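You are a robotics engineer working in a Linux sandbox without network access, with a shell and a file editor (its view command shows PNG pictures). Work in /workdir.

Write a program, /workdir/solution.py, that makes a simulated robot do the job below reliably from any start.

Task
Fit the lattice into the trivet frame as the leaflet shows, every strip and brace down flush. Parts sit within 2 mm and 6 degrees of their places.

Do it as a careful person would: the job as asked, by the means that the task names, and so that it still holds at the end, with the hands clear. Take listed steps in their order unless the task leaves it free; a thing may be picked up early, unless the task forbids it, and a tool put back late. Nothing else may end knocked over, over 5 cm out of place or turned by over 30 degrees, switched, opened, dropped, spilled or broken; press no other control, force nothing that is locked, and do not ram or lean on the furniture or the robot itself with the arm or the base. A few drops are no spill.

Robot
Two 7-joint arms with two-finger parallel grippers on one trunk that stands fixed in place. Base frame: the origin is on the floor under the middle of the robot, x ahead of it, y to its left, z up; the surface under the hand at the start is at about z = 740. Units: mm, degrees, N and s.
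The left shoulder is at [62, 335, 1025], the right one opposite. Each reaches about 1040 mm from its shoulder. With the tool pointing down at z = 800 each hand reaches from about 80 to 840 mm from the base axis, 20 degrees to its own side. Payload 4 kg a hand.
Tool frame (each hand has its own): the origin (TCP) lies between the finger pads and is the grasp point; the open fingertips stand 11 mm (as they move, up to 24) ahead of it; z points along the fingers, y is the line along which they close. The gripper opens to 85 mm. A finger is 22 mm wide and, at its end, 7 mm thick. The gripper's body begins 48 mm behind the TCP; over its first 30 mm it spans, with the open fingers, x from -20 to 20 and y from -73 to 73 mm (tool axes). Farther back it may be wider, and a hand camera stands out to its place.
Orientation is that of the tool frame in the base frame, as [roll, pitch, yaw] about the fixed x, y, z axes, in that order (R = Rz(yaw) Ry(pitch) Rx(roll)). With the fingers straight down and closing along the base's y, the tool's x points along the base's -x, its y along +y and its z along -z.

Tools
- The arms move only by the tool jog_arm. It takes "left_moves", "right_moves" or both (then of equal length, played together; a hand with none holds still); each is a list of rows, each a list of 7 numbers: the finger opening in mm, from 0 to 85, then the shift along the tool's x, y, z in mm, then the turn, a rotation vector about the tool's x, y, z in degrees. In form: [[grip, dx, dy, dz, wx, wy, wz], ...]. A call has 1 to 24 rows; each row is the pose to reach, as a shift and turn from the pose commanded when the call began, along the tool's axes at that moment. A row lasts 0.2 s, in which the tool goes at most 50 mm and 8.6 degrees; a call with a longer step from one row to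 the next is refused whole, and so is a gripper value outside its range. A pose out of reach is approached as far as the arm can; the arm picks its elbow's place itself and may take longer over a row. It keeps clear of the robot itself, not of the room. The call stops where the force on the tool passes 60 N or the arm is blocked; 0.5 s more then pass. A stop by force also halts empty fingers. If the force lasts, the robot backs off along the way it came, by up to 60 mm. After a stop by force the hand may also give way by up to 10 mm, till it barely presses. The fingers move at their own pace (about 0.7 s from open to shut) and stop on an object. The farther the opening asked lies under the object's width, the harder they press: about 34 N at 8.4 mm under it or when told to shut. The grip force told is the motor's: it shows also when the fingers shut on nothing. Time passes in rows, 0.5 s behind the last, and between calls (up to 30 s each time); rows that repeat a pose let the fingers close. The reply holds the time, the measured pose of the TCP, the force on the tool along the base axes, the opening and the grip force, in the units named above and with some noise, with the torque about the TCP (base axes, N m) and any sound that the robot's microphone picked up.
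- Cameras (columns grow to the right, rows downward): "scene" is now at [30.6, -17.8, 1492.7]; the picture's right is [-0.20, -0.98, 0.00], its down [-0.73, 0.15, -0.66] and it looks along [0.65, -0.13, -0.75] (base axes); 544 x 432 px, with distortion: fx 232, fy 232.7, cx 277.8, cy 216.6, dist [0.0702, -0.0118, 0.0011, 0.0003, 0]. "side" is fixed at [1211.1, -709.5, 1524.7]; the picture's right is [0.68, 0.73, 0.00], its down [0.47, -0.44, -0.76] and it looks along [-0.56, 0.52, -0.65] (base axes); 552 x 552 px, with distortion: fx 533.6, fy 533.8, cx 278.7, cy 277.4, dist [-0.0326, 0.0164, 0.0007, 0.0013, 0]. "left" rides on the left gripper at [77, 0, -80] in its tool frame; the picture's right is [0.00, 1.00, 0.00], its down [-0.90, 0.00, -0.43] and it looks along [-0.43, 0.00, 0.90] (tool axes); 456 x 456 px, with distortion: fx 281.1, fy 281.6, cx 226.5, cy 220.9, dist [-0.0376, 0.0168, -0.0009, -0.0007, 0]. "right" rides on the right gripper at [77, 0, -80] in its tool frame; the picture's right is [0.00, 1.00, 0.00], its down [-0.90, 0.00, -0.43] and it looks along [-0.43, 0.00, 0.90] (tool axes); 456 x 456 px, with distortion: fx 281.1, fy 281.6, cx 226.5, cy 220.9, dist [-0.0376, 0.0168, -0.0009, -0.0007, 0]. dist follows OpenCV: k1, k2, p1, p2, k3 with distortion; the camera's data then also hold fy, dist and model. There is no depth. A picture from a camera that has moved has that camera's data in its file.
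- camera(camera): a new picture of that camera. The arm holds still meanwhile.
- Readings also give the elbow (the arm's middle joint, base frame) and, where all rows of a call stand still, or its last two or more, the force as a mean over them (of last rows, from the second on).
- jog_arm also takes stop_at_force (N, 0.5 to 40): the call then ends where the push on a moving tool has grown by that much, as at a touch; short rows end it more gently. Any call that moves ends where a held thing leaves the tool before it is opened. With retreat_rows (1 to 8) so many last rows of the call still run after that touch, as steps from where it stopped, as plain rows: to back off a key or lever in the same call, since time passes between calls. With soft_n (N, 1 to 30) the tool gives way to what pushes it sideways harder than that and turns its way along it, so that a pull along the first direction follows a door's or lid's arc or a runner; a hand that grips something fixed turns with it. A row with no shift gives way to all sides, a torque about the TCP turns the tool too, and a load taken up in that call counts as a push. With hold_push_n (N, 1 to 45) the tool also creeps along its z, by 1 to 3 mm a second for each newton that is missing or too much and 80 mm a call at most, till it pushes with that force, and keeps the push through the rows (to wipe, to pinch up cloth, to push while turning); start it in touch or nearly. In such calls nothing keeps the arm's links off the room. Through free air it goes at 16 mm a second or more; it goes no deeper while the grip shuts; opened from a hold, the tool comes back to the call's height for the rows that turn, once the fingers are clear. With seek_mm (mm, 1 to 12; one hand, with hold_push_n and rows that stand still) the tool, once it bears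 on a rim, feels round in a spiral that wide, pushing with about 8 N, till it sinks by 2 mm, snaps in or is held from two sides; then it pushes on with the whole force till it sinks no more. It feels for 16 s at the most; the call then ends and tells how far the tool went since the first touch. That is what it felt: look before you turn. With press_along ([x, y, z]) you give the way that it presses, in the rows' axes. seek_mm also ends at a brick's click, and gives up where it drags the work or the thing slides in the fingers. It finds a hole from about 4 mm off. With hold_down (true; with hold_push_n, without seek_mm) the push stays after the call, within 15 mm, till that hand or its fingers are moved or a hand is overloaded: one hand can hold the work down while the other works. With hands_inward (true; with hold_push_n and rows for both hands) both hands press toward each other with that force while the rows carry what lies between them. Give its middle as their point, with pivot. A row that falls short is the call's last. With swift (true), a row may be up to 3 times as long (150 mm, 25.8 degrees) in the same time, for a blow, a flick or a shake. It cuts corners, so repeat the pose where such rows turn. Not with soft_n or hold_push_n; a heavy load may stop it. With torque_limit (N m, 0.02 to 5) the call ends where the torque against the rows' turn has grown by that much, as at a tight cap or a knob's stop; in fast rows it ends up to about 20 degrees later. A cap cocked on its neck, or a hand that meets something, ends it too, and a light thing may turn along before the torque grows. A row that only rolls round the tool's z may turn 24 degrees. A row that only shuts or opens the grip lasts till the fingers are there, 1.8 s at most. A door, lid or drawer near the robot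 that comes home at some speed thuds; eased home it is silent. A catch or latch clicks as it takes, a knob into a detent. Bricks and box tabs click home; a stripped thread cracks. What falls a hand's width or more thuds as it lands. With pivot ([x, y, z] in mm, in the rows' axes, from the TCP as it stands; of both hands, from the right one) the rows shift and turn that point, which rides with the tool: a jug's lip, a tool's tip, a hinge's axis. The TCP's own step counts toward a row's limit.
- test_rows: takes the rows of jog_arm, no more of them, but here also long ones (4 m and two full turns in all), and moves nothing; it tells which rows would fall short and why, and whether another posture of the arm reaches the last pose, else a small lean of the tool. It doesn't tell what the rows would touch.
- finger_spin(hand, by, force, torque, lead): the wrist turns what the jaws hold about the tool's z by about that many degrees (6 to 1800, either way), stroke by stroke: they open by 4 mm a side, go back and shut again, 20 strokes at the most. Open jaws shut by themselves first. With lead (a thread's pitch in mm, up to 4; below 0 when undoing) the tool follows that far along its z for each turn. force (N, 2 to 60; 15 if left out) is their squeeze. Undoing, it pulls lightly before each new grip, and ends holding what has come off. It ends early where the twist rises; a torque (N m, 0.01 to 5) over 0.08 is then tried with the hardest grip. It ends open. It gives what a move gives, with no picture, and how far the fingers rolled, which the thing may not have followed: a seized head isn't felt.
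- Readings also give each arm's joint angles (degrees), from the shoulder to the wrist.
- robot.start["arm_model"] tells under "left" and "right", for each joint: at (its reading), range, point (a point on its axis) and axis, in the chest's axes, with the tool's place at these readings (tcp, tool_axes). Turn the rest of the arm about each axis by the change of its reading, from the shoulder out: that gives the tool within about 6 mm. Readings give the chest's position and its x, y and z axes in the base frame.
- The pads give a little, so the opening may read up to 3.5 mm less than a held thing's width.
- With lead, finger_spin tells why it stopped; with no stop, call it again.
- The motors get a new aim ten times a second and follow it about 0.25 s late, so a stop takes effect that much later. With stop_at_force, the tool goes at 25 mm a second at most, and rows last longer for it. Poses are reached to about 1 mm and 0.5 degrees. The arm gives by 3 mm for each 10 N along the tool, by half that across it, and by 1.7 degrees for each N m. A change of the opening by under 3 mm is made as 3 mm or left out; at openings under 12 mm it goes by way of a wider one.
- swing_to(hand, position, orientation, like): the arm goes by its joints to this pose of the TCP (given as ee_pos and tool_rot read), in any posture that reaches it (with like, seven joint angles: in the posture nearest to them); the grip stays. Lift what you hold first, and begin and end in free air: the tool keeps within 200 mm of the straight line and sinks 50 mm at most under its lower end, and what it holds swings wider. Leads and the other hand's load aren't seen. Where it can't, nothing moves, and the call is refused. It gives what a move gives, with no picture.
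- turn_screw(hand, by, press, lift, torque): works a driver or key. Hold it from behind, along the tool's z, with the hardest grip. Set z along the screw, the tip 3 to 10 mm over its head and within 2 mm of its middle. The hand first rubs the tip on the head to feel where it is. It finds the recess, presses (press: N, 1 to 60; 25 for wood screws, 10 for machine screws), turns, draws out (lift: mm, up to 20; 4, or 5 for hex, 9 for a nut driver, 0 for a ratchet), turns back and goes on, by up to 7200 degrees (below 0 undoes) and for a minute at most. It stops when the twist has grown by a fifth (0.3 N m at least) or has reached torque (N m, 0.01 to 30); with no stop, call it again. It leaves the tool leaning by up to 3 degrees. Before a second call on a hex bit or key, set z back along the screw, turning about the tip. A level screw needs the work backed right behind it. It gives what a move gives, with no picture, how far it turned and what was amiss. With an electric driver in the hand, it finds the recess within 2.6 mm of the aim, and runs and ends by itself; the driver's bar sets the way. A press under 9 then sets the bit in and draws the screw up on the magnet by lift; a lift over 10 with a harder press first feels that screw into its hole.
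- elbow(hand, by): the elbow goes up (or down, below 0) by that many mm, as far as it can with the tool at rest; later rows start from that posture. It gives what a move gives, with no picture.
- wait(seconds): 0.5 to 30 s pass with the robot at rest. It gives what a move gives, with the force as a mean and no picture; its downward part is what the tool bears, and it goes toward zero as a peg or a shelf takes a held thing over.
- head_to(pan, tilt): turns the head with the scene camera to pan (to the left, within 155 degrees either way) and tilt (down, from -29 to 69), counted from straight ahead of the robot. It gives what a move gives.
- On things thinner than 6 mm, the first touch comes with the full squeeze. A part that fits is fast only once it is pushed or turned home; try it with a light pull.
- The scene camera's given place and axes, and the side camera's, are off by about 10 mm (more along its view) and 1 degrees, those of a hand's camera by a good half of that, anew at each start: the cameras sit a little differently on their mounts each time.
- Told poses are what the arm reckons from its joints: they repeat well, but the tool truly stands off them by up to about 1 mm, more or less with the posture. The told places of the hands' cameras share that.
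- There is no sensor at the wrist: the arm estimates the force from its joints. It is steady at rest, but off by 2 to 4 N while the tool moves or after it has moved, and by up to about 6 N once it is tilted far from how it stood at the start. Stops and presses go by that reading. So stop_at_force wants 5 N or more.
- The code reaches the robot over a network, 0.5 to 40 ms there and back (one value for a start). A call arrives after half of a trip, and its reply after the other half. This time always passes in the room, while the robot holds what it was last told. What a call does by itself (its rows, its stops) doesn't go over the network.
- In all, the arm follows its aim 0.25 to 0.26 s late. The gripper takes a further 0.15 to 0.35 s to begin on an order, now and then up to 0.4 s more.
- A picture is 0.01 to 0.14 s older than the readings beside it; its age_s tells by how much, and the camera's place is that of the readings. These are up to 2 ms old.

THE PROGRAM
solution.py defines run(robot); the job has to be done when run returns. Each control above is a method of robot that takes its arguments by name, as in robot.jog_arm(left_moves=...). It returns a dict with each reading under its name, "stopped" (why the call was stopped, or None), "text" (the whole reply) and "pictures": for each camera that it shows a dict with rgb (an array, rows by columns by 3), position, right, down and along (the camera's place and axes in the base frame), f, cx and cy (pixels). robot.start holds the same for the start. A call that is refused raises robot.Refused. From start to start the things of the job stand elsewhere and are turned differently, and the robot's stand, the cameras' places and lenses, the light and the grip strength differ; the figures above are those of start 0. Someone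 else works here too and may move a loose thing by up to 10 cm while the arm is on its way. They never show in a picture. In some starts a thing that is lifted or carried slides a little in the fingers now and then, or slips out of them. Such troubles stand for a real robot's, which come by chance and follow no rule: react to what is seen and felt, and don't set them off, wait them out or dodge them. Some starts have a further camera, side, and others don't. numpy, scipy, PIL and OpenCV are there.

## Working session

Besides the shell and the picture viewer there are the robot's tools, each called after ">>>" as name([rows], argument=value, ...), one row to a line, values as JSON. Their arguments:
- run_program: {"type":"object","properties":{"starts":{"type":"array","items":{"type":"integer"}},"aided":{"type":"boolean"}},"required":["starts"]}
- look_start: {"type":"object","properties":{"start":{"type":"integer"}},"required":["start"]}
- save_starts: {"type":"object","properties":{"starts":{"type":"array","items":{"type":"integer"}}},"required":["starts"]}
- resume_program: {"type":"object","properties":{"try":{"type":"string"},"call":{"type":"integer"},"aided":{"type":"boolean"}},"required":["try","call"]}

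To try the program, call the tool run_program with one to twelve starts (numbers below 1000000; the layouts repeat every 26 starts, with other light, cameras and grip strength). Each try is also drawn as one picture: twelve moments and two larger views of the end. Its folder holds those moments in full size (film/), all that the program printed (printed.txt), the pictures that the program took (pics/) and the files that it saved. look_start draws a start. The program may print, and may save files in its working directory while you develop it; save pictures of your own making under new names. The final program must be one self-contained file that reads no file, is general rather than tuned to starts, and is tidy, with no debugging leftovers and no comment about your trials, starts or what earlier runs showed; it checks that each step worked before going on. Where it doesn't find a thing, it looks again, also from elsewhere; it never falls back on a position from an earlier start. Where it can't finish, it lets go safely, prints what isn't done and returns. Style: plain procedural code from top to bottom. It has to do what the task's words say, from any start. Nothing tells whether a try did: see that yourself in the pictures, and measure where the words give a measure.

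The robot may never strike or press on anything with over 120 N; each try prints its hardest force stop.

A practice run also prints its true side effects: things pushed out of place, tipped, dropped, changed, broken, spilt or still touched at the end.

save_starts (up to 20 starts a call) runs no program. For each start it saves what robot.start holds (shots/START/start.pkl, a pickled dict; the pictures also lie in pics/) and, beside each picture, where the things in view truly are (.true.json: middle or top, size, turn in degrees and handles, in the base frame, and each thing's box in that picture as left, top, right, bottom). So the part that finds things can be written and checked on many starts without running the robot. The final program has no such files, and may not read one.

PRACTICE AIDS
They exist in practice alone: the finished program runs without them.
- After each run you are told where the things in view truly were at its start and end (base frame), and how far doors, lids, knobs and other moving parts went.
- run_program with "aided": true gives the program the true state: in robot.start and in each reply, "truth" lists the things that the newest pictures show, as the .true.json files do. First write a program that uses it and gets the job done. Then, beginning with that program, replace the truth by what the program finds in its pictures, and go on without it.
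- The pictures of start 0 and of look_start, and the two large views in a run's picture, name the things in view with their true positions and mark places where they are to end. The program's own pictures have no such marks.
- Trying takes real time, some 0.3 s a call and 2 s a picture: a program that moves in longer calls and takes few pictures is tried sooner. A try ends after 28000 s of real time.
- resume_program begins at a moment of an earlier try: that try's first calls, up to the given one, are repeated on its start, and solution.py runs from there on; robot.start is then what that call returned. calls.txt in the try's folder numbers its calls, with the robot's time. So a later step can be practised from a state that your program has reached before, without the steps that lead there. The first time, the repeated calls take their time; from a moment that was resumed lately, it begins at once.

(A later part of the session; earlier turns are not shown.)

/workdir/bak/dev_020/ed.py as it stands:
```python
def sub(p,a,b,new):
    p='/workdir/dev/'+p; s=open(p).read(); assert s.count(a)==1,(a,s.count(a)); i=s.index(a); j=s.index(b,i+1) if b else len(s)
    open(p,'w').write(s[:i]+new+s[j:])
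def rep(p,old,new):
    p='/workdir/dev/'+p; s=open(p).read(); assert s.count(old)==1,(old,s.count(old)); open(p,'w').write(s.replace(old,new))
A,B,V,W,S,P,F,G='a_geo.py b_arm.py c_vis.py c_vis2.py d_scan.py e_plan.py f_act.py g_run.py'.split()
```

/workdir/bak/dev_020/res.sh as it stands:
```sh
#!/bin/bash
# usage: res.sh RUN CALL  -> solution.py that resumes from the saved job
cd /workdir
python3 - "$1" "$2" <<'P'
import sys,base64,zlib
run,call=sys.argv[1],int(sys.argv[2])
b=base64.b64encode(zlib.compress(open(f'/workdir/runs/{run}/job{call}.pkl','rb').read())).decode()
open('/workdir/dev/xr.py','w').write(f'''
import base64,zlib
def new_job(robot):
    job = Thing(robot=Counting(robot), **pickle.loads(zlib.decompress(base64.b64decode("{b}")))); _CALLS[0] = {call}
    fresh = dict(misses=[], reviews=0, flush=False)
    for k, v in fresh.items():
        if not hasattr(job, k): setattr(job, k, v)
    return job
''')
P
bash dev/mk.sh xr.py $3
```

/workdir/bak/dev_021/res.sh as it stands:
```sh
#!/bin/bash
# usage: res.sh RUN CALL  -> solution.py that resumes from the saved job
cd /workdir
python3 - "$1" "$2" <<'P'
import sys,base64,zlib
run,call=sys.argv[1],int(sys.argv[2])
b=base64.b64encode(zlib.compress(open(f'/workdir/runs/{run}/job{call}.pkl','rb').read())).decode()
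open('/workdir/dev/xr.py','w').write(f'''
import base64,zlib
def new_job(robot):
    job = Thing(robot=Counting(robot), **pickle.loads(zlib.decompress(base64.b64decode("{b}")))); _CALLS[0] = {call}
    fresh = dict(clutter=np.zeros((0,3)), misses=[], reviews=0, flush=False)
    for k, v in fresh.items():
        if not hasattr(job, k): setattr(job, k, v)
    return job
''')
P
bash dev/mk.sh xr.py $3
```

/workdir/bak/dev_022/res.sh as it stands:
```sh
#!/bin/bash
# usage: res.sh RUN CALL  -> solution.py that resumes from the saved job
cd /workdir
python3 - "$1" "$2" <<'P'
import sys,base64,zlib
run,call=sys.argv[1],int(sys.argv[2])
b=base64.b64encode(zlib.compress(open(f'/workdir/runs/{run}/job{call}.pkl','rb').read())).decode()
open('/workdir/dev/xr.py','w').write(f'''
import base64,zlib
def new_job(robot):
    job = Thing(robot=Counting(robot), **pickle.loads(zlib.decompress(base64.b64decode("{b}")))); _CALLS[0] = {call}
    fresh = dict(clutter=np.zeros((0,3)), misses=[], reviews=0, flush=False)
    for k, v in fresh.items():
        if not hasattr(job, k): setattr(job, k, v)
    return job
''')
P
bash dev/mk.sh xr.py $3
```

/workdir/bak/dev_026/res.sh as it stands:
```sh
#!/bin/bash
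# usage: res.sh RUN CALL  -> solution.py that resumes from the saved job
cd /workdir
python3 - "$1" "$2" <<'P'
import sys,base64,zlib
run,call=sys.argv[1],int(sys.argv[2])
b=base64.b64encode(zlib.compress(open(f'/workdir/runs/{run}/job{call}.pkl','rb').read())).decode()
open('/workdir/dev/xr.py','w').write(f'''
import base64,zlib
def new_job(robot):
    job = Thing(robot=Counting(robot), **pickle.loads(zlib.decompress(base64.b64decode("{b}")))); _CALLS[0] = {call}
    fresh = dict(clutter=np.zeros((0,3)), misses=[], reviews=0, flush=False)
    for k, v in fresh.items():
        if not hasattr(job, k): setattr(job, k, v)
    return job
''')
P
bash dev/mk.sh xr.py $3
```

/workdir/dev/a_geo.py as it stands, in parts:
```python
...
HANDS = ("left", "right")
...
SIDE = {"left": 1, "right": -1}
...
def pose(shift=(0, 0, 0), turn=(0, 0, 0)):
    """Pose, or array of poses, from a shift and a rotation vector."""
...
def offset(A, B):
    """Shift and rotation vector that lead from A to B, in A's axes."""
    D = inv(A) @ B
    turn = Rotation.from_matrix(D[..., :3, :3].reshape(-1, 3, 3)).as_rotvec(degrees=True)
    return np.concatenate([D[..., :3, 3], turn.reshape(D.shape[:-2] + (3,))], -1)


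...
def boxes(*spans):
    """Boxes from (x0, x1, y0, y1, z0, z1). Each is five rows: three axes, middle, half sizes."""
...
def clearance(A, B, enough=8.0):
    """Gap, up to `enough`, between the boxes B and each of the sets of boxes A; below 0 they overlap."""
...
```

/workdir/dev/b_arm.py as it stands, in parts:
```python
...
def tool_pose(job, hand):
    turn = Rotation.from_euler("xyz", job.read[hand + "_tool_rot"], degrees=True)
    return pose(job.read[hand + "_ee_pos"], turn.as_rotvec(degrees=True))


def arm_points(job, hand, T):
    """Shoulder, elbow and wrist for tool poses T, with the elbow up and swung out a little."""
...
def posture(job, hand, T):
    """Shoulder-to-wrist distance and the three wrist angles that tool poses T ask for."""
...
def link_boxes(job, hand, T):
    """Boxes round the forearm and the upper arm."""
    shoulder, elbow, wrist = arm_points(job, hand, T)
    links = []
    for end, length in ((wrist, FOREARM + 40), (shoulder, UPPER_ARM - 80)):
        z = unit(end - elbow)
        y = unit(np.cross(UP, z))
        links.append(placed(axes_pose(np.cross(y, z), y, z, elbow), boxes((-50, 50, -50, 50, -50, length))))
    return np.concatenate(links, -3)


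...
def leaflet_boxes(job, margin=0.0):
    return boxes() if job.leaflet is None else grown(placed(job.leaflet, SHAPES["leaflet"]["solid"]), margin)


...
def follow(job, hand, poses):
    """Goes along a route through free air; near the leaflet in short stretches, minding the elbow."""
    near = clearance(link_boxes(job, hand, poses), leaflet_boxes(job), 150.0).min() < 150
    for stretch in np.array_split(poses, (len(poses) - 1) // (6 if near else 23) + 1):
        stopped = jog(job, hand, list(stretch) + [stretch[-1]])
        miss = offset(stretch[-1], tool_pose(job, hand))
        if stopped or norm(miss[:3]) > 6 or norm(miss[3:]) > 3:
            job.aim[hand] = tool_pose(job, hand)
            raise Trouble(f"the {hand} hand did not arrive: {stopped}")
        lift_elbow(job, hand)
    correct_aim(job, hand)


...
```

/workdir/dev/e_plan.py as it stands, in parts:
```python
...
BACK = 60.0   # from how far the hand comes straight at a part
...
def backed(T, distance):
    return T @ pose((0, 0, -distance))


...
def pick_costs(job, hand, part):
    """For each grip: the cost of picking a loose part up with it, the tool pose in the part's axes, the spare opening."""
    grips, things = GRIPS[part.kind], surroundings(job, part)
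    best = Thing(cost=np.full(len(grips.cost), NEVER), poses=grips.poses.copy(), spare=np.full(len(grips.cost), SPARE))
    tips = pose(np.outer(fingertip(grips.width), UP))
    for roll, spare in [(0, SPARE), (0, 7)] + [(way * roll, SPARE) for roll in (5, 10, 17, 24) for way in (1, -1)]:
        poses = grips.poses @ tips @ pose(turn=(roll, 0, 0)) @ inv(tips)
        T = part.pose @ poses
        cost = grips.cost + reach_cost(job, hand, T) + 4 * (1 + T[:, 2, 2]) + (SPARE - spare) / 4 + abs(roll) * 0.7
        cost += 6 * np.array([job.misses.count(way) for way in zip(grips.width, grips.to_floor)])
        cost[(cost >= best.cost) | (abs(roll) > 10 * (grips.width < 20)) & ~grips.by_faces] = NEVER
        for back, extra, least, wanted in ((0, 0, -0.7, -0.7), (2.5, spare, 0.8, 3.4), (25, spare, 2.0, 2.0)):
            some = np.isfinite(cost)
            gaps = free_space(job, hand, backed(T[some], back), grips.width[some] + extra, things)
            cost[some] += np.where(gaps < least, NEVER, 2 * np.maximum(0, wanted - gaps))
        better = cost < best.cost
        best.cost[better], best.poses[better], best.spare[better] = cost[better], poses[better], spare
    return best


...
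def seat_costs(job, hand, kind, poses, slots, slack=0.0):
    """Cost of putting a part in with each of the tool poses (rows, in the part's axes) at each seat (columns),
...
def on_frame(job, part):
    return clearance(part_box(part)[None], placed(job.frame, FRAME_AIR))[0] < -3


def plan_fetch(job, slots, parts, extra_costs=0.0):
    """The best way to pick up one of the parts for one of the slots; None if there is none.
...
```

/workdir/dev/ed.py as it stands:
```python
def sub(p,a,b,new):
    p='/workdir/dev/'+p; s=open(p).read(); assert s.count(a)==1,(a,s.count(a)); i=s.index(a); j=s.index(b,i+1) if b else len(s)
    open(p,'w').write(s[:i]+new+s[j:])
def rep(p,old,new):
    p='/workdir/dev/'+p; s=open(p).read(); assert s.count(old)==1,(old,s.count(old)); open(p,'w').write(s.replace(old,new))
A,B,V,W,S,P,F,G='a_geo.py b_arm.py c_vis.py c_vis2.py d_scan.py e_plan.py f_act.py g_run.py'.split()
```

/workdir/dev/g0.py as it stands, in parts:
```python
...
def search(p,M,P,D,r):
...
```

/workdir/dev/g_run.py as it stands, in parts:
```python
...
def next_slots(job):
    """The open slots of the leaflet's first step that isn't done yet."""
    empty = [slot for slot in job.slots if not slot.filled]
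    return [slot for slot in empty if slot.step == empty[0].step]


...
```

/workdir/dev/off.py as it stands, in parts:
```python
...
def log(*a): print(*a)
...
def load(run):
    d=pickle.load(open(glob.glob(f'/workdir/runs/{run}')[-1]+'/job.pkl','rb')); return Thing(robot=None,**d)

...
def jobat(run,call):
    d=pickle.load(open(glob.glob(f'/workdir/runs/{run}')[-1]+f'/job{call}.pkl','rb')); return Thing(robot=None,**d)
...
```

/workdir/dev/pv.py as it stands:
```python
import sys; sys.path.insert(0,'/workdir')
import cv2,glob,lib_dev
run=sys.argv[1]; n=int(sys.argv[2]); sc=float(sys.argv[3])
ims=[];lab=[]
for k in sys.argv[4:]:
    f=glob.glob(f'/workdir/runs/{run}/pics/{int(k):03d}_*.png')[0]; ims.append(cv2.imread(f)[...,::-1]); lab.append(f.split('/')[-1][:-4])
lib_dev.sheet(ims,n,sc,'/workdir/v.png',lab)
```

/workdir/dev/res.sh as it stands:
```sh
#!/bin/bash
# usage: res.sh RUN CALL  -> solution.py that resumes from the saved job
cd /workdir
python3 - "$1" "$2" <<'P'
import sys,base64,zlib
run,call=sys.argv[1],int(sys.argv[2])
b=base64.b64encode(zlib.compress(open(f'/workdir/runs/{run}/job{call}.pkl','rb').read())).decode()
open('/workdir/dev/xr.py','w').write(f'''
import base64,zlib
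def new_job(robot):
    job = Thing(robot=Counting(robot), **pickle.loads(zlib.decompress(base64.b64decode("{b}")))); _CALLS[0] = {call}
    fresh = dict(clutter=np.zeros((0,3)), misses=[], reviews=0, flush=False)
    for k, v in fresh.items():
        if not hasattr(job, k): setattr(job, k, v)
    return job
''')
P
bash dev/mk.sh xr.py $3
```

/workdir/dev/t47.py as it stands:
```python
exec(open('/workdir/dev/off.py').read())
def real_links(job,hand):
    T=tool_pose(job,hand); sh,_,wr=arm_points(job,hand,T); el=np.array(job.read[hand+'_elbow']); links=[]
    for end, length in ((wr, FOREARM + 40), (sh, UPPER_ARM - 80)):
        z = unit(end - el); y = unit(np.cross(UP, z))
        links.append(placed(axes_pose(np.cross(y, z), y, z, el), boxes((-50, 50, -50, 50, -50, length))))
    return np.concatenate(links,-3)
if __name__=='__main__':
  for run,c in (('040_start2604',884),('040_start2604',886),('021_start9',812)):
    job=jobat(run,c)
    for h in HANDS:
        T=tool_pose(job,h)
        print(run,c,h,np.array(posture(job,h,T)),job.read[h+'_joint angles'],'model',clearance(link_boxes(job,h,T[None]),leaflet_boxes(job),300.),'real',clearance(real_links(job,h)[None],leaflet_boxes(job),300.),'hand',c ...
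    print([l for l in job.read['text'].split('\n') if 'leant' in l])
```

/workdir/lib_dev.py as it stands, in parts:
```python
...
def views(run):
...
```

```bash
cd /workdir && export OMP_NUM_THREADS=1 && sed -n '/^def boxes/,/^def hidden/p' dev/a_geo.py; cat > dev/t49.py <<'E'
__name__='x'; exec(open('/workdir/dev/t47.py').read())
rows=[]
for d in sorted(sum([glob.glob(f'/workdir/runs/{p}*/views.pkl') for p in sys.argv[1:]],[])):
    run=d.split('/')[-2]
    job=jobat(run,max(int(f.split('job')[-1][:-4]) for f in glob.glob(f'runs/{run}/job*.pkl')))
    f=open(d,'rb'); n=0
    while True:
        try: p=pickle.load(f)
        except EOFError: break
        job.read=p['state']; h=p['hand']; T=tool_pose(job,h)
        po=np.array(posture(job,h,T))
        el=arm_points(job,h,T)[1]; re=np.array(job.read[h+'_elbow'])
        rows.append((float(clearance(real_links(job,h)[None],leaflet_boxes(job),300.)[0]),float(clearance(link_boxes(job,h,T[None]),leaflet_boxes(job),300.)[0]),po[1]*SIDE[h],el[2]-re[2],norm(el-re),po[2],run,n,p['tag'])); n+=1
pickle.dump(rows,open('/tmp/t49.pkl','wb'))
R=np.array([r[:6] for r in rows])
for lo in range(-110,110,15):
    s=(R[:,2]>=lo)&(R[:,2]<lo+15)
    if s.any():
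        k=s&(R[:,1]<200)
        print(lo,s.sum(),'sag',np.percentile(R[s,3],[50,95,100]).round(),'dist',np.percentile(R[s,4],[50,95,100]).round(),'loss',np.percentile(R[k,1]-R[k,0],[50,95,100]).round() if k.any() else '', 'min model',R[s,1].min().round())
for r in sorted(rows,key=lambda r:r[1]-max(0,abs(r[2])-45))[:25]: print(np.round(r[:6]),*r[6:])
E
python3 dev/t49.py 040 037 035 034 033
```

```text
def boxes(*spans):
    """Boxes from (x0, x1, y0, y1, z0, z1). Each is five rows: three axes, middle, half sizes."""
    spans = np.array(spans, float).reshape(-1, 3, 2)
    B = np.zeros((len(spans), 5, 3))
    B[:, :3] = np.eye(3)
    B[:, 3] = spans.mean(2)
    B[:, 4] = np.abs(spans[..., 1] - spans[..., 0]) / 2
    return B


def placed(T, B):
    """The boxes B carried by a pose, or by each of an array of poses."""
    out = np.empty(T.shape[:-2] + B.shape)
    out[..., :4, :] = B[:, :4] @ np.swapaxes(T[..., None, :3, :3], -1, -2)
    out[..., 3, :] += T[..., None, :3, 3]
    out[..., 4, :] = B[:, 4]
    return out


def grown(B, margin):
    B = B.copy()
    B[..., 4, :] += margin
    return B


def clearance(A, B, enough=8.0):
    """Gap, up to `enough`, between the boxes B and each of the sets of boxes A; below 0 they overlap."""
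    out = np.full(len(A), enough)
    for first in range(0, len(A) if len(B) else 0, 200):
        some = A[first:first + 200]
        apart = some[:, :, None, 3] - B[:, 3]
        outside = np.maximum(np.abs(np.einsum("knmj,mij->knmi", apart, B[:, :3])) - B[:, 4], 0)
        k, n, m = np.nonzero(norm(outside, axis=-1) < norm(some[:, :, 4], axis=-1)[..., None] + enough)
        a, b = some[k, n], B[m]
        skew = np.cross(a[:, :3, None], b[:, None, :3]).reshape(-1, 9, 3)
        axes = np.concatenate([a[:, :3], b[:, :3], skew], 1)
        gaps = np.abs(axes @ apart[k, n, m][..., None])
        for box in (a, b):
            gaps -= np.abs(axes @ box[:, :3].transpose(0, 2, 1)) @ box[:, 4, :, None]
        length = norm(axes, axis=-1)
        gaps = np.where(length > 1e-3, gaps[..., 0] / np.maximum(length, 1e-3), -np.inf)
        np.minimum.at(out, first + k, gaps.max(1, initial=-np.inf))
    return out


def hidden(eye, points, B):
-95 19 sag [-0.  3.  4.] dist [10. 47. 91.] loss [-1.  2.  5.] min model 79.0
-80 39 sag [-3.  9. 13.] dist [ 23.  79. 122.] loss [ 1. 28. 38.] min model 59.0
-65 122 sag [-2. 10. 13.] dist [ 22. 122. 163.] loss [ 0. 19. 41.] min model 60.0
-50 321 sag [ 0. 11. 14.] dist [ 21. 122. 155.] loss [-1. 16. 38.] min model 70.0
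-35 323 sag [ 0. 12. 15.] dist [ 14.  66. 167.] loss [-1. 18. 49.] min model 31.0
-20 84 sag [-6. 10. 13.] dist [ 44. 113. 133.] loss [-3. 11. 11.] min model 50.0
-5 524 sag [-3. 10. 14.] dist [ 22.  93. 188.] loss [-1. 11. 44.] min model 49.0
10 2496 sag [-6.  8. 14.] dist [ 58. 153. 211.] loss [-3.  8. 60.] min model 46.0
25 376 sag [-4.  9. 15.] dist [ 77. 176. 234.] loss [-4.  6. 40.] min model 29.0
40 234 sag [-4. 12. 34.] dist [ 28. 125. 194.] loss [-1.  7. 25.] min model 53.0
55 54 sag [-9.  6. 11.] dist [ 47. 132. 166.] loss [0. 5. 5.] min model 79.0
70 21 sag [1. 8. 8.] dist [184. 207. 207.] loss [-6. -0. -0.] min model 67.0
85 27 sag [1. 6. 7.] dist [158. 209. 210.] loss [-1.  0. 13.] min model 24.0
100 18 sag [-14.  -5.   5.] dist [132. 177. 182.] loss [-1. -0. -0.] min model 56.0
[ 11.  24.  94.   5. 128.  48.] 040_start2604 166 last_look<pick_up
[ 54.  45.  97.   3. 210.  40.] 040_start2615 94 sight_over<insert
[ 55.  45.  97.   3. 209.  40.] 040_start2615 96 sight_over<insert
[ 55.  45.  97.   3. 209.  40.] 040_start2615 98 check_seated<insert
[ 60.  38.  88.   4. 187.  38.] 040_start2619 94 sight_over<insert
[ 61.  39.  88.   4. 188.  38.] 040_start2619 98 check_seated<insert
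[ 61.  39.  88.   4. 188.  38.] 040_start2619 96 sight_over<insert
[ 61.  40.  87.   2. 183.  38.] 034_start19 101 sight_over<insert
[ 62.  40.  87.   2. 183.  38.] 034_start19 105 insert<insert
[ 62.  40.  87.   2. 183.  38.] 034_start19 103 sight_over<insert
[ 57.  56. 102.   5. 182.  60.] 037_start2603 124 last_look<pick_up
[ 63.  63. 107. -14. 132.  26.] 040_start2619 161 sight_over<insert
[ 64.  63. 107. -14. 132.  26.] 040_start2619 163 sight_over<insert
[ 64.  63. 107. -14. 132.  26.] 040_start2619 165 check_seated<insert
[ 77.  77. 103.  -8. 175.  34.] 040_start2621 56 sight_over<insert
[ 78.  77. 102.  -8. 175.  34.] 040_start2621 58 sight_over<insert
[ 77.  77. 102.  -8. 175.  34.] 040_start2621 60 check_seated<insert
[ 80.  79. 103. -15. 131.  25.] 040_start2605 154 sight_over<insert
[ 80.  79. 103. -15. 131.  25.] 040_start2605 158 check_seated<insert
[ 80.  79. 103. -15. 131.  25.] 040_start2605 156 sight_over<insert
[ 77.  76. 100.  -7. 174.  35.] 040_start2620 148 sight_over<insert
[ 77.  77. 100.  -8. 174.  35.] 040_start2620 150 sight_over<insert
[ 77.  77. 100.  -8. 174.  35.] 040_start2620 152 check_seated<insert
[ 68.  63.  85.   6. 153.  71.] 037_start2617 171 last_look<pick_up
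[ 85.  84. 106. -15. 132.  26.] 040_start2604 92 sight_over<insert
```

```bash
cd /workdir && export OMP_NUM_THREADS=1 && python3 - <<'E'
exec(open('dev/ed.py').read())
rep(B,'''    """Goes along a route through free air; near the leaflet in short stretches, minding the elbow."""
    near = clearance(link_boxes(job, hand, poses), leaflet_boxes(job), 150.0).min() < 150
    for stretch in np.array_split(poses, (len(poses) - 1) // (6 if near else 23) + 1):
''','''    """Goes along a route through free air and minds the elbow: the nearer to the leaflet, the more often."""
    gaps = clearance(link_boxes(job, hand, poses), leaflet_boxes(job), 160.0)
    rows_at_a_time = np.where(gaps < 160, np.maximum(gaps / 22, 1), 23)
    for stretch in np.split(poses, np.flatnonzero(np.diff(np.floor(np.cumsum(1 / rows_at_a_time)))) + 1):
''')
rep(B,'''    """Boxes round the forearm and the upper arm."""''','''    """Boxes round the forearm and the upper arm, with room under them for the elbow to sag."""''')
rep(B,'boxes((-50, 50, -50, 50, -50, length))','boxes((-50, 65, -50, 50, -50, length))')
rep(P,'''        for back, extra, least, wanted in ((0, 0, -0.7, -0.7), (2.5, spare, 0.8, 3.4), (25, spare, 2.0, 2.0)):''',
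'''        for back, extra, least, wanted in ((0, 0, -0.7, -0.7), (2.5, spare, 0.8, 3.4), (25, spare, 2, 2), (BACK, spare, 2, 2)):''')
E
cat > dev/t50.py <<'E'
exec(open('/workdir/dev/off.py').read())
job=jobat('040_start2604',877)
T=tool_pose(job,'right'); L=link_boxes(job,'right',T); print(L[:,0])
slots=next_slots(job); parts=[p for p in job.loose if p.kind=='brace']
t=time.process_time(); plan=plan_fetch(job,slots,parts); print(time.process_time()-t)
print(plan and (plan.cost,plan.hand,plan.part.pose[:3,3],offset(np.eye(4),plan.pose)))
if plan:
  for b in (0,25,60): print(clearance(link_boxes(job,plan.hand,backed(plan.part.pose@plan.pose,b)[None]),leaflet_boxes(job),300.))
E
python3 dev/t50.py
```

```text
[[-0.33  0.05 -0.94]
 [ 0.59 -0.58 -0.55]]
0.34972492
None
```

```bash
cd /workdir && export OMP_NUM_THREADS=1 && nproc && cat > dev/t51.py <<'E'
exec(open('/workdir/dev/off.py').read())
import re
from multiprocessing import Pool
def one(d):
    run=d.split('/')[-1]; out=[]
    L=open(d+'/log.txt').read().split('\n'); n=0
    for a,b in zip(L,L[1:]):
        if a.startswith('-- call') and b.startswith(('PICK','INSERT')):
            c=int(a.split()[2]); job=jobat(run,c); job.misses=getattr(job,'misses',[]); slots=next_slots(job); n+=1
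            if b.startswith('PICK'):
                old=float(re.search(r'(left|right) ([\d.]+)',b)[2])
                parts=[p for p in job.loose if p.kind==slots[0].kind]; parts=[p for p in parts if on_frame(job,p)] or parts
                plan=plan_fetch(job,slots,parts)
                if not plan or plan.cost>old+0.5: out.append((run,c,b[:70],plan and round(plan.cost,1)))
            else:
                h=[h for h in HANDS if job.held[h]][0]; part=job.held[h]
                costs=seat_costs(job,h,part.kind,inv(part.pose)[None],slots,0.6)[0][0]
                if np.isinf(costs).all(): out.append((run,c,b,'NO SEAT'))
    return n,out
ds=sorted(sum([glob.glob(f'/workdir/runs/{p}*') for p in sys.argv[1:]],[]))
with Pool(4) as P_:
    for n,o in P_.imap(one,ds):
        for x in o: print(*x)
E
timeout 560 python3 dev/t51.py 040 037 035 034
```

```text
1
034_start12 643 PICK brace [581.04 -19.21 767.16] left 2.1 5.0 [  0.     0.    22.32   4.9
034_start12 857 PICK brace [758.84 250.86 760.11] left 6.6 5.0 [   5.06    0.     21.7 9.1
034_start12 937 PICK brace [614.86 301.89 749.71] left 10.5 5.0 [   5.06    0.     25. 12.9
034_start12 1032 PICK brace [705.8  -82.58 764.73] left 23.1 18.0 [  33.15   17.54    0 25.2
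034_start12 1129 PICK brace [ 661.3  -124.71  763.79] left 30.4 18.0 [  35.1    19.03   33.4
034_start18 682 PICK brace [599.95 -40.2  764.61] left 21.1 18.0 [ -35.1    19.03    0 24.0
034_start19 744 PICK brace [611.67 -58.33 771.63] right 32.2 5.0 [  0.     0.   -22.32 33.3
034_start19 830 PICK brace [748.   156.75 759.82] left 6.6 5.0 [ -5.06   0.    21.79 1 7.9
034_start19 928 PICK brace [591.   252.59 742.32] left 26.2 56.0 [  0.    17.67 -13.93 27.4
034_start19 984 PICK brace [537.31 179.8  742.32] left 31.3 18.0 [-26.88  23.08   0.   32.8
034_start31 583 PICK brace [595.62  -8.38 765.44] left 21.1 18.0 [ -35.1    19.03    0 23.7
034_start31 903 PICK brace [696.91  62.   767.04] left 3.5 5.0 [ -2.54   0.    22.18   6.7
034_start31 946 PICK brace [784.09 304.57 749.08] left 0.9 5.0 [ -2.54   0.    22.18 1 2.2
034_start31 1043 PICK brace [543.73 354.16 742.58] left 43.2 18.0 [  26.     22.2     0 45.3
034_start31 1099 PICK brace [722.56  11.13 764.01] left 52.6 18.0 [  33.1    19.46   -2 54.9
034_start8 525 PICK brace [571.54  31.71 764.17] left 21.0 18.0 [  35.1    19.03    0 21.5
034_start8 921 PICK brace [785.65 342.01 748.76] left 2.6 5.0 [ -2.54   0.    22.18   3.7
034_start8 998 PICK brace [679.54 404.19 742.26] left 51.5 56.0 [  0.    17.67 -13.93 52.7
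037_start2603 518 PICK brace [543.23  64.67 749.17] right 7.5 5.0 [  0.     0.    26.32  9.3
037_start2603 604 PICK brace [781.01 247.8  749.17] left 2.3 5.0 [   2.54    0.     22.1 3.0
037_start2603 645 PICK brace [540.8  230.23 742.67] right 27.2 56.0 [  0.    17.67 -13.9 29.8
037_start2603 767 PICK brace [781.97  98.29 749.7 ] left 35.0 18.0 [  30.07   20.94   -2 36.4
037_start2606 766 PICK brace [556.18 385.66 760.86] left 0.0 5.0 [  0.     0.   -22.32   1.2
037_start2606 925 PICK brace [716.9  317.76 755.7 ] left 34.7 18.0 [ -21.86   24.05    2 37.7
037_start2606 975 PICK brace [715.97 317.12 752.74] left 36.5 18.0 [-21.88  24.14   0.   38.7
037_start2607 388 PICK cross [ 491.03 -234.44  742.91] right 15.3 18.0 [-62.  -21.7   0. 16.9
037_start2607 744 PICK brace [625.1  454.55 748.91] left 7.5 5.0 [  0.     0.    26.32   9.3
037_start2607 791 PICK brace [533.29 326.44 742.41] left 32.8 18.0 [-26.   22.2   0.   9 35.9
037_start2607 822 PICK brace [533.   326.73 742.41] left 35.3 18.0 [ -26.     23.8     0 37.7
037_start2610 711 PICK brace [729.43 349.09 749.18] left 7.5 5.0 [  0.     0.    26.32 1 9.3
037_start2610 868 PICK brace [503.34 244.84 742.68] right 29.8 18.0 [-21.88  24.14   0.  30.8
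037_start2614 293 PICK cross [734.47 353.87 759.83] left 2.7 6.0 [ 23.     0.    22.34   4.0
037_start2614 727 PICK brace [ 735.14 -259.57  742.33] left 26.5 56.0 [  0.    17.67 -13 27.7
037_start2617 435 PICK cross [ 491.16 -295.82  742.15] right 15.3 18.0 [ -62.     21.7   16.7
037_start2617 468 PICK cross [ 492.03 -295.45  742.15] right 18.0 18.0 [ -62.     24.3   19.1
037_start2617 499 PICK cross [ 491.24 -295.48  742.15] right 21.3 18.0 [ -62.     21.7   22.9
037_start2617 804 PICK brace [768.67 144.95 748.15] left 22.4 5.0 [ 18.06   0.    27.79  24.9
037_start2617 924 PICK brace [538.44 223.46 741.65] right 26.2 56.0 [  0.    17.67 -13.9 39.0
037_start2617 992 PICK brace [756.71 307.17 748.06] left 45.3 18.0 [18.04 23.36  0.   89 46.4
040_start2604 877 PICK brace [815.54 147.54 742.31] right 28.7 56.0 [  0.    17.67 -13.9 None
040_start2604 889 PICK brace [815.54 147.54 742.31] right 34.7 56.0 [  0.    17.67 -13.9 None
```

```bash
cd /workdir && bash dev/res.sh 040_start2604 877 && ls runs | tail -3
```

```text
040_start2619
040_start2620
040_start2621
```

>>> resume_program(try="040_start2604", call=877)

```text
start 2604: the program ran to its end; ended at 1539 s after 240 calls; force stops 1, the hardest at 60 N; side effects: none; picture: runs/041_start2604/film.png
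truly, at the start (base frame, mm): trivet frame middle [746.0, -3.0, 754.0], turned 163.0 degrees; bearer strip middle [755.0, -295.0, 760.0], turned 90.0 degrees; cross strip middle [623.0, -295.0, 760.0], turned 90.0 degrees; bearer strip middle [711.0, -295.0, 760.0], turned 90.0 degrees; cross strip middle [599.0, -360.0, 760.0], turned -93.0 degrees; bearer strip middle [667.0, -295.0, 760.0], turned 90.0 degrees; cross strip middle [535.0, -295.0, 760.0], turned 90.0 degrees; cherry brace middle [735.0, 192.0, 760.0], turned 90.0 degrees; cherry brace middle [682.0, 238.0, 760.0], turned 101.0 degrees; cherry brace middle [778.0, 234.0, 742.0], turned -90.0 degrees; cherry brace middle [552.0, 131.0, 749.0], turned 102.0 degrees; cherry brace middle [611.0, 304.0, 760.0], turned 82.0 degrees; cherry brace middle [690.0, 321.0, 760.0], turned -35.0 degrees; cherry brace middle [606.0, 208.0, 760.0], turned -65.0 degrees; cherry brace middle [699.0, 144.0, 760.0], turned -174.0 degrees; trivet leaflet middle [390.0, -15.0, 873.0], turned 89.0 degrees
truly, at the end (base frame, mm): trivet frame middle [741.0, 0.0, 754.0], turned 164.0 degrees; bearer strip middle [729.0, -44.0, 759.0], turned -16.0 degrees; cross strip middle [786.0, -12.0, 759.0], turned -106.0 degrees; bearer strip middle [754.0, 45.0, 759.0], turned 164.0 degrees; cross strip middle [697.0, 13.0, 759.0], turned 74.0 degrees; bearer strip middle [741.0, 0.0, 759.0], turned -16.0 degrees; cross strip middle [741.0, 0.0, 759.0], turned -106.0 degrees; cherry brace middle [783.0, 61.0, 759.0], turned 119.0 degrees; cherry brace middle [681.0, 41.0, 759.0], turned 29.0 degrees; cherry brace middle [814.0, 4.0, 759.0], turned -61.0 degrees; cherry brace middle [802.0, -41.0, 759.0], turned 29.0 degrees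; cherry brace middle [669.0, -3.0, 759.0], turned 119.0 degrees; cherry brace middle [738.0, 73.0, 759.0], turned -151.0 degrees; cherry brace middle [744.0, -73.0, 759.0], turned -151.0 degrees; cherry brace middle [700.0, -60.0, 759.0], turned 119.0 degrees; blue cloth middle [377.0, 408.0, 759.0], its own corners [[423.0, 361.0, 741.0], [466.0, 432.0, 759.0], [284.0, 451.0, 741.0], [287.0, 307.0, 741.0]], 27% lying open
Trouble: the left hand was stopped: stopped in row 11 (left hand): the force on the tool passed its limit at 60 N (the readings are from after the stop); the commanded pose is now the measured one.
Trouble: the fingers missed a brace.
Trouble: the fingers missed a brace.
Done: all strips and braces sit flush in the frame.
```

```bash
cd /workdir && cut -c1-230 runs/041_start2604/log.txt | head -90
```

```text
-- call 877 t 1158.6 cpu 1 MB 96
NUDGE brace [815.54 147.54 742.31] left [ -55.37 -258.87   -0.  ] [ -56.75 -277.37    0.  ] [820.24 168.57 771.33 -16.97 -16.97 -45.  ]
  last look 0 0.98 134 [ 0.1  -0.02  0.1   0.01  0.06  0.01]
  bearing -0.3040562467086829 F=[-2.6, 1.9, 4.5] w=0.0 ff=34.1
STOP stopped in row 11 (left hand): the force on the tool passed its limit at 60 N (the readings are from after the stop); the commanded pose is now the measured one
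TROUBLE the left hand was stopped: stopped in row 11 (left hand): the force on the tool passed its limit at 60 N (the readings are from after the stop); the commanded pose is now the measured one 
-- call 890 t 1184.9 cpu 13 MB 141
  frame 1 0.93 [ 0.26  0.1  -0.06  0.01 -0.02 -0.04]
-- call 896 t 1197.3 cpu 13 MB 149
  cand 0.93 [810. 110.] 90 14 brace 0.93 570 [809.57 110.44 742.66] True
inspect brace [809.55 110.32 743.13] 91.0 [0.   1.   0.08] 0.96 6
-- call 910 t 1215.9 cpu 15 MB 182
PICK brace [809.55 110.32 743.13] left 52.6 18.0 [  26.     23.71   -2.12   -0.    121.61 -132.71] 12.0
  last look 7 0.75 116 [ 0.49  0.   -0.17  0.01 -0.02  0.  ]
STOP stopped in row 1 (left hand): the held thing left the tool; the commanded pose is now the measured one
  closed 15.7 18.0 F=[-0.9, 0.0, -0.8] w=15.7 ff=0.1
TROUBLE the fingers missed a brace 
-- call 919 t 1227.9 cpu 15 MB 182
  frame 8 0.93 [-0.12  0.21 -0.05  0.01 -0.01  0.02]
-- call 924 t 1237.8 cpu 16 MB 182
  cand 0.92 [812.5 110. ] 77 15 brace 0.92 546 [812.09 110.53 743.17] True
inspect brace [811.97 110.62 743.27] 88.5 [0.01 1.   0.09] 0.93 13
-- call 937 t 1254.5 cpu 17 MB 191
PICK brace [811.97 110.62 743.27] left 58.5 18.0 [  21.     23.71   -2.12   -0.    121.61 -132.71] 12.0
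  last look 14 0.82 116 [0.33 0.   0.27 0.   0.01 0.01]
  closed 14.7 18.0 F=[-0.2, 0.5, 0.4] w=14.7 ff=0.2
TROUBLE the fingers missed a brace 
-- call 946 t 1266.9 cpu 18 MB 191
  frame 15 0.92 [-0.14 -0.15 -0.18 -0.   -0.01  0.01]
-- call 951 t 1274.6 cpu 18 MB 191
  cand 0.93 [815. 110.] 77 15 brace 0.91 575 [814.29 110.2  743.84] True
inspect brace [814.13 110.25 742.63] 87.6 [0.01 1.   0.04] 0.93 20
-- call 964 t 1290.0 cpu 20 MB 191
NUDGE brace [814.13 110.25 742.63] left [   5.69 -108.27   -0.  ] [ -75.36 -256.31   -0.  ] [813.25 131.28 771.65  -6.21 -23.18 -15.  ]
  last look 21 0.92 134 [-0.04 -0.03 -0.1   0.   -0.11  0.01]
  bearing -0.6143476620623005 F=[-1.5, 1.1, 3.6] w=0.0 ff=34.1
  drawn -1.814347662062346 F=[-1.5, 1.0, -1.0] w=0.0 ff=34.2 [ 1.09  0.48 -0.81  0.06  0.2   0.09]
-- call 981 t 1334.4 cpu 31 MB 191
  cand 0.94 [795. -40.] 90 15 brace 0.95 394 [796.2  -45.15 744.36] True
inspect brace [795.94 -45.12 742.31] 86.9 [ 0.  1. -0.] 0.94 26
-- call 998 t 1356.4 cpu 33 MB 191
NUDGE brace [795.94 -45.12 742.31] right [-25.13 -36.57  -0.  ] [ -57.25 -100.25   -0.  ] [805.16 -34.68 771.04   8.   -13.86  30.  ]
  last look 27 0.78 134 [ 0.01  0.   -0.25  0.01  0.16 -0.  ]
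  bearing -0.6378421818656079 F=[-0.7, -0.3, 2.4] w=0.0 ff=34.0
  drawn -0.43784218186556245 F=[1.4, 2.1, 2.2] w=0.0 ff=34.1 [ 2.56 -0.56 -2.97 -0.02  0.4  -0.29]
-- call 1018 t 1392.5 cpu 43 MB 191
  cand 0.96 [ 747.5 -132.5] 84 16 brace 0.88 564 [ 745.37 -136.2   743.55] True
inspect brace [ 745.25 -136.24  742.31] 87.0 [0. 1. 0.] 0.8 32
-- call 1029 t 1402.8 cpu 45 MB 191
PICK brace [ 745.25 -136.24  742.31] right 30.8 18.0 [-21.88  24.14   0.    89.51  10.99  10.99] 12.0
  last look 33 0.83 134 [-0.13  0.01  0.26  0.    0.07 -0.  ]
  floor -2.0 -1.1603148173223872 F=[-0.6, 0.0, 1.7] w=30.4 ff=0.1
  closed 17.9 18.0 F=[-0.9, 0.2, 3.0] w=17.9 ff=16.9
-- call 1040 t 1417.7 cpu 47 MB 191
HAND OVER right [ 566.9  -163.05 1008.52] [ 0.24  0.19 -0.95] [  15.54    0.     26.18   -0.   -174.     -0.  ] 13.8
  held [34] 0.73 102 [-0.06  0.1  -0.05 -0.   -0.01  0.78]
  held [35] 0.95 43 [ 0.31  0.08  0.05 -0.    0.   -0.37]
  closed 4.8 5.0 F=[0.6, 1.5, -1.5] w=4.8 ff=41.1
-- call 1051 t 1435.5 cpu 47 MB 191
INSERT brace left [69. 23.]
  elbow right 32
    rose 30 [ 0.53 -0.77  0.38  0.   -0.   -0.  ] 1.9 None
  work 0.85 689 [ 0.27  0.53  0.11  0.01 -0.02 -0.04]
  held [36, 37] 0.9 108 [-0.44 -0.06  0.36 -0.04 -0.87 -0.08]
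  work 0.83 565 [-0.02 -0.05  0.4   0.01 -0.02  0.01]
  held [38, 39] 0.92 111 [ 0.07  0.04  0.29  0.02 -0.11 -0.08]
  trace 21:0.1 20:-0.1 19:-0.2 18:-0.2 17:-0.3 16:-0.5 15:-0.5 14:-0.2 13:-0.2 11:-0.4 10:0.3
  released 10.0 10.3
  seated [40, 41] 0.91 [0.07 0.24]
-- call 1079 t 1462.7 cpu 48 MB 191
  frame 42 0.92 [-0.09 -0.17  0.04 -0.01 -0.01  0.04]
  elbow right 22
    rose 17 [-0.   -0.01 -0.42 -0.02 -0.13 -0.06] 1.2 None
FLUSH 8 0.92[0.  0.1] 0.91[-0.   0.3] 0.92[0.2 0.1] 0.88[ 0.  -0.1] 0.81[ 0.1 -0. ] 0.88[0. 0.] 0.81[0.2 0.2] 0.86[0.1 0.4] 0.85[0.4 0.5] 0.84[0.2 0.5] 0.92[0.  0.6] 0.95[0.2 0.4] 0.94[-0.1  0.5] 0.94[0.3 0. ]
-- call 1104 t 1513.6 cpu 52 MB 191
  frame 51 0.93 [-0.14 -0.04 -0.28 -0.01 -0.01 -0.03]
DRAG [651.21  -3.45 739.81] [746.51  -2.47 739.81] right 2.134839123750156 [-96.   -69.    40.38]
  closed 14.1 14 F=[-1.4, -0.2, -2.4] w=14.1 ff=43.9
  dragged F=[-9.0, 1.2, -1.0] w=14.1 ff=43.5 [-0.41 -4.72 -0.41  0.5  -0.3  -0.6 ]
  frame 53 0.94 [-5.68  1.27  0.02  0.   -0.01  0.82]
-- call 1115 t 1534.1 cpu 53 MB 191
```

```bash
cd /workdir && export OMP_NUM_THREADS=1 && python3 dev/pv.py 041_start2604 3 1 0 2 3 6 7 21 && grep -n "" runs/041_start2604/calls.txt | sed -n '884,894p' | cut -c1-260
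```

```text
Traceback (most recent call last):
  File "/workdir/dev/pv.py", line 6, in <module>
    f=glob.glob(f'/workdir/runs/{run}/pics/{int(k):03d}_*.png')[0]; ims.append(cv2.imread(f)[...,::-1]); lab.append(f.split('/')[-1][:-4])
      ~~~~~~~~~~~~~~~~~~~~~~~~~~~~~~~~~~~~~~~~~~~~~~~~~~~~~~~~~^^^
IndexError: list index out of range
```

View /workdir/v.png

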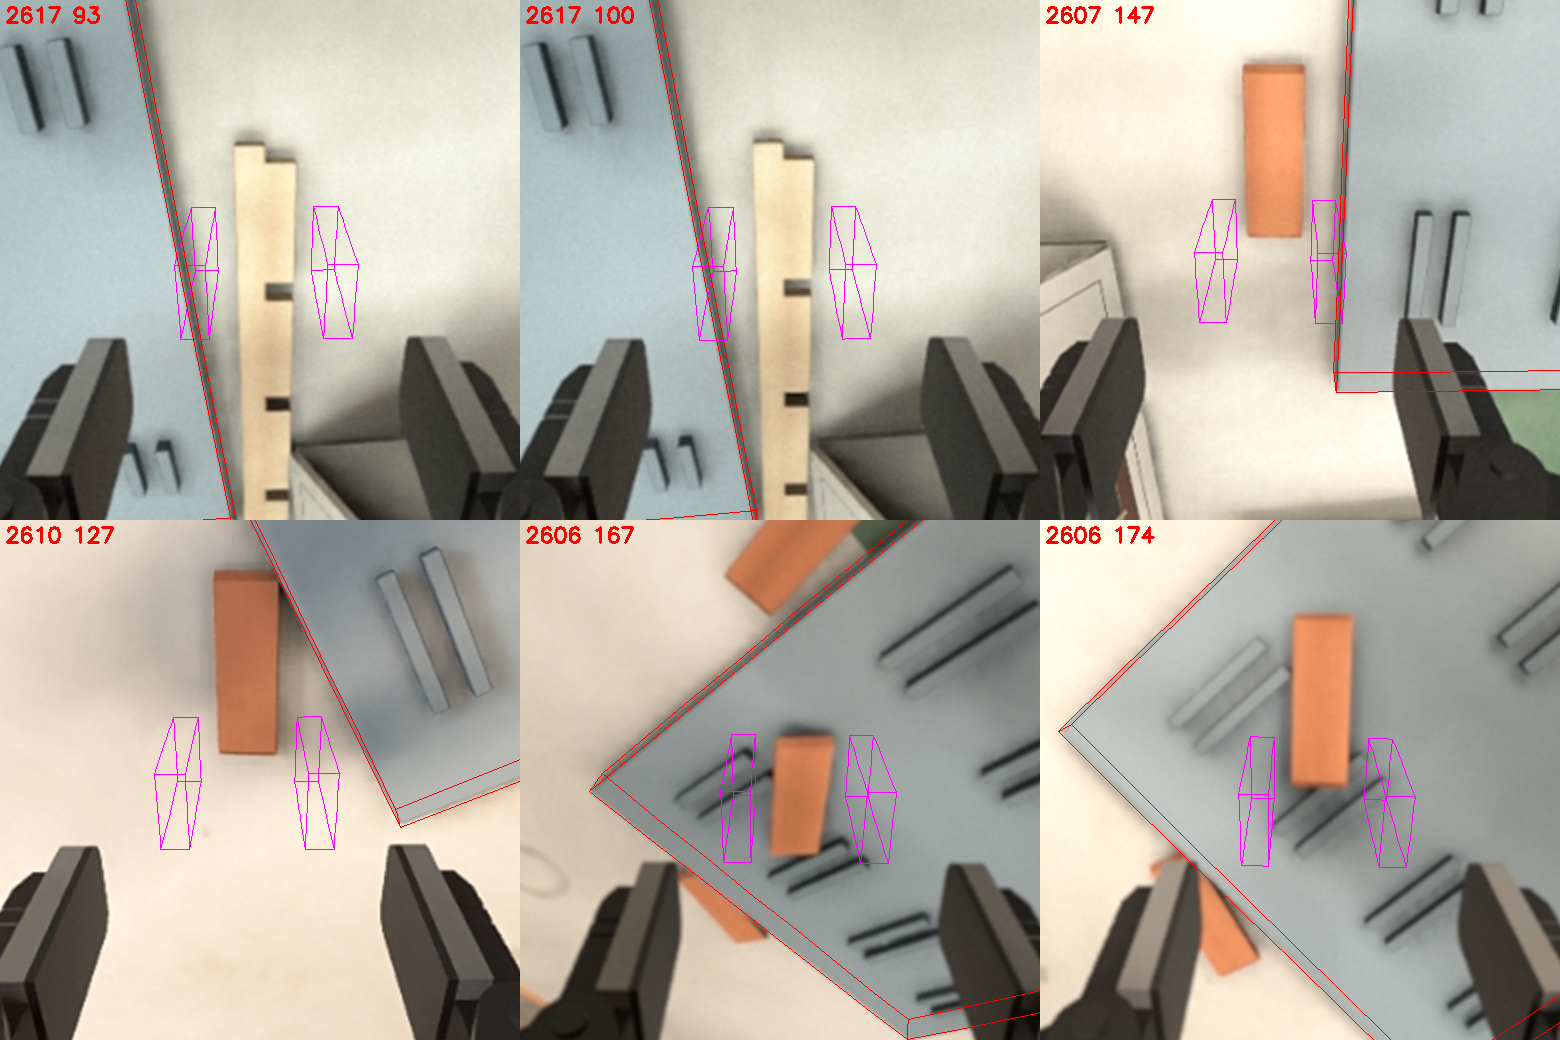

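```bash
cd /workdir && export OMP_NUM_THREADS=1 && ls runs/041_start2604/pics | head -3; cat > dev/vv.py <<'E'
import sys,pickle,cv2,numpy as np
run,cols,sc=sys.argv[1],int(sys.argv[2]),float(sys.argv[3]); want=[int(k) for k in sys.argv[4:]]
f=open(f'/workdir/runs/{run}/views.pkl','rb'); P=[]
while len(P)<=max(want): P.append(pickle.load(f))
ims=[]
for k in want:
    im=cv2.resize(cv2.imdecode(P[k]['rgb'],1)[...,::-1].copy(),None,fx=sc,fy=sc,interpolation=cv2.INTER_CUBIC)
    cv2.putText(im,f"{k} {P[k]['hand']} {P[k]['tag']}",(3,14),0,.45,(0,0,255),1); ims.append(im)
while len(ims)%cols: ims.append(ims[0]*0)
cv2.imwrite('/workdir/v.png',np.vstack([np.hstack(ims[i:i+cols]) for i in range(0,len(ims),cols)]))
E
python3 dev/vv.py 041_start2604 3 1.1 0 3 6 7 21 27; sed -n '884,892p' runs/041_start2604/calls.txt | cut -c1-260
```

```text
1000_left.json
1000_left.png
1012_right.json
884 1177.7 s jog_arm
885 1178.6 s jog_arm
886 1179.5 s jog_arm
887 1180.5 s jog_arm
888 1181.4 s jog_arm
889 1182.3 s jog_arm
890 1184.9 s jog_arm
891 1186.2 s jog_arm
892 1188.3 s jog_arm
```

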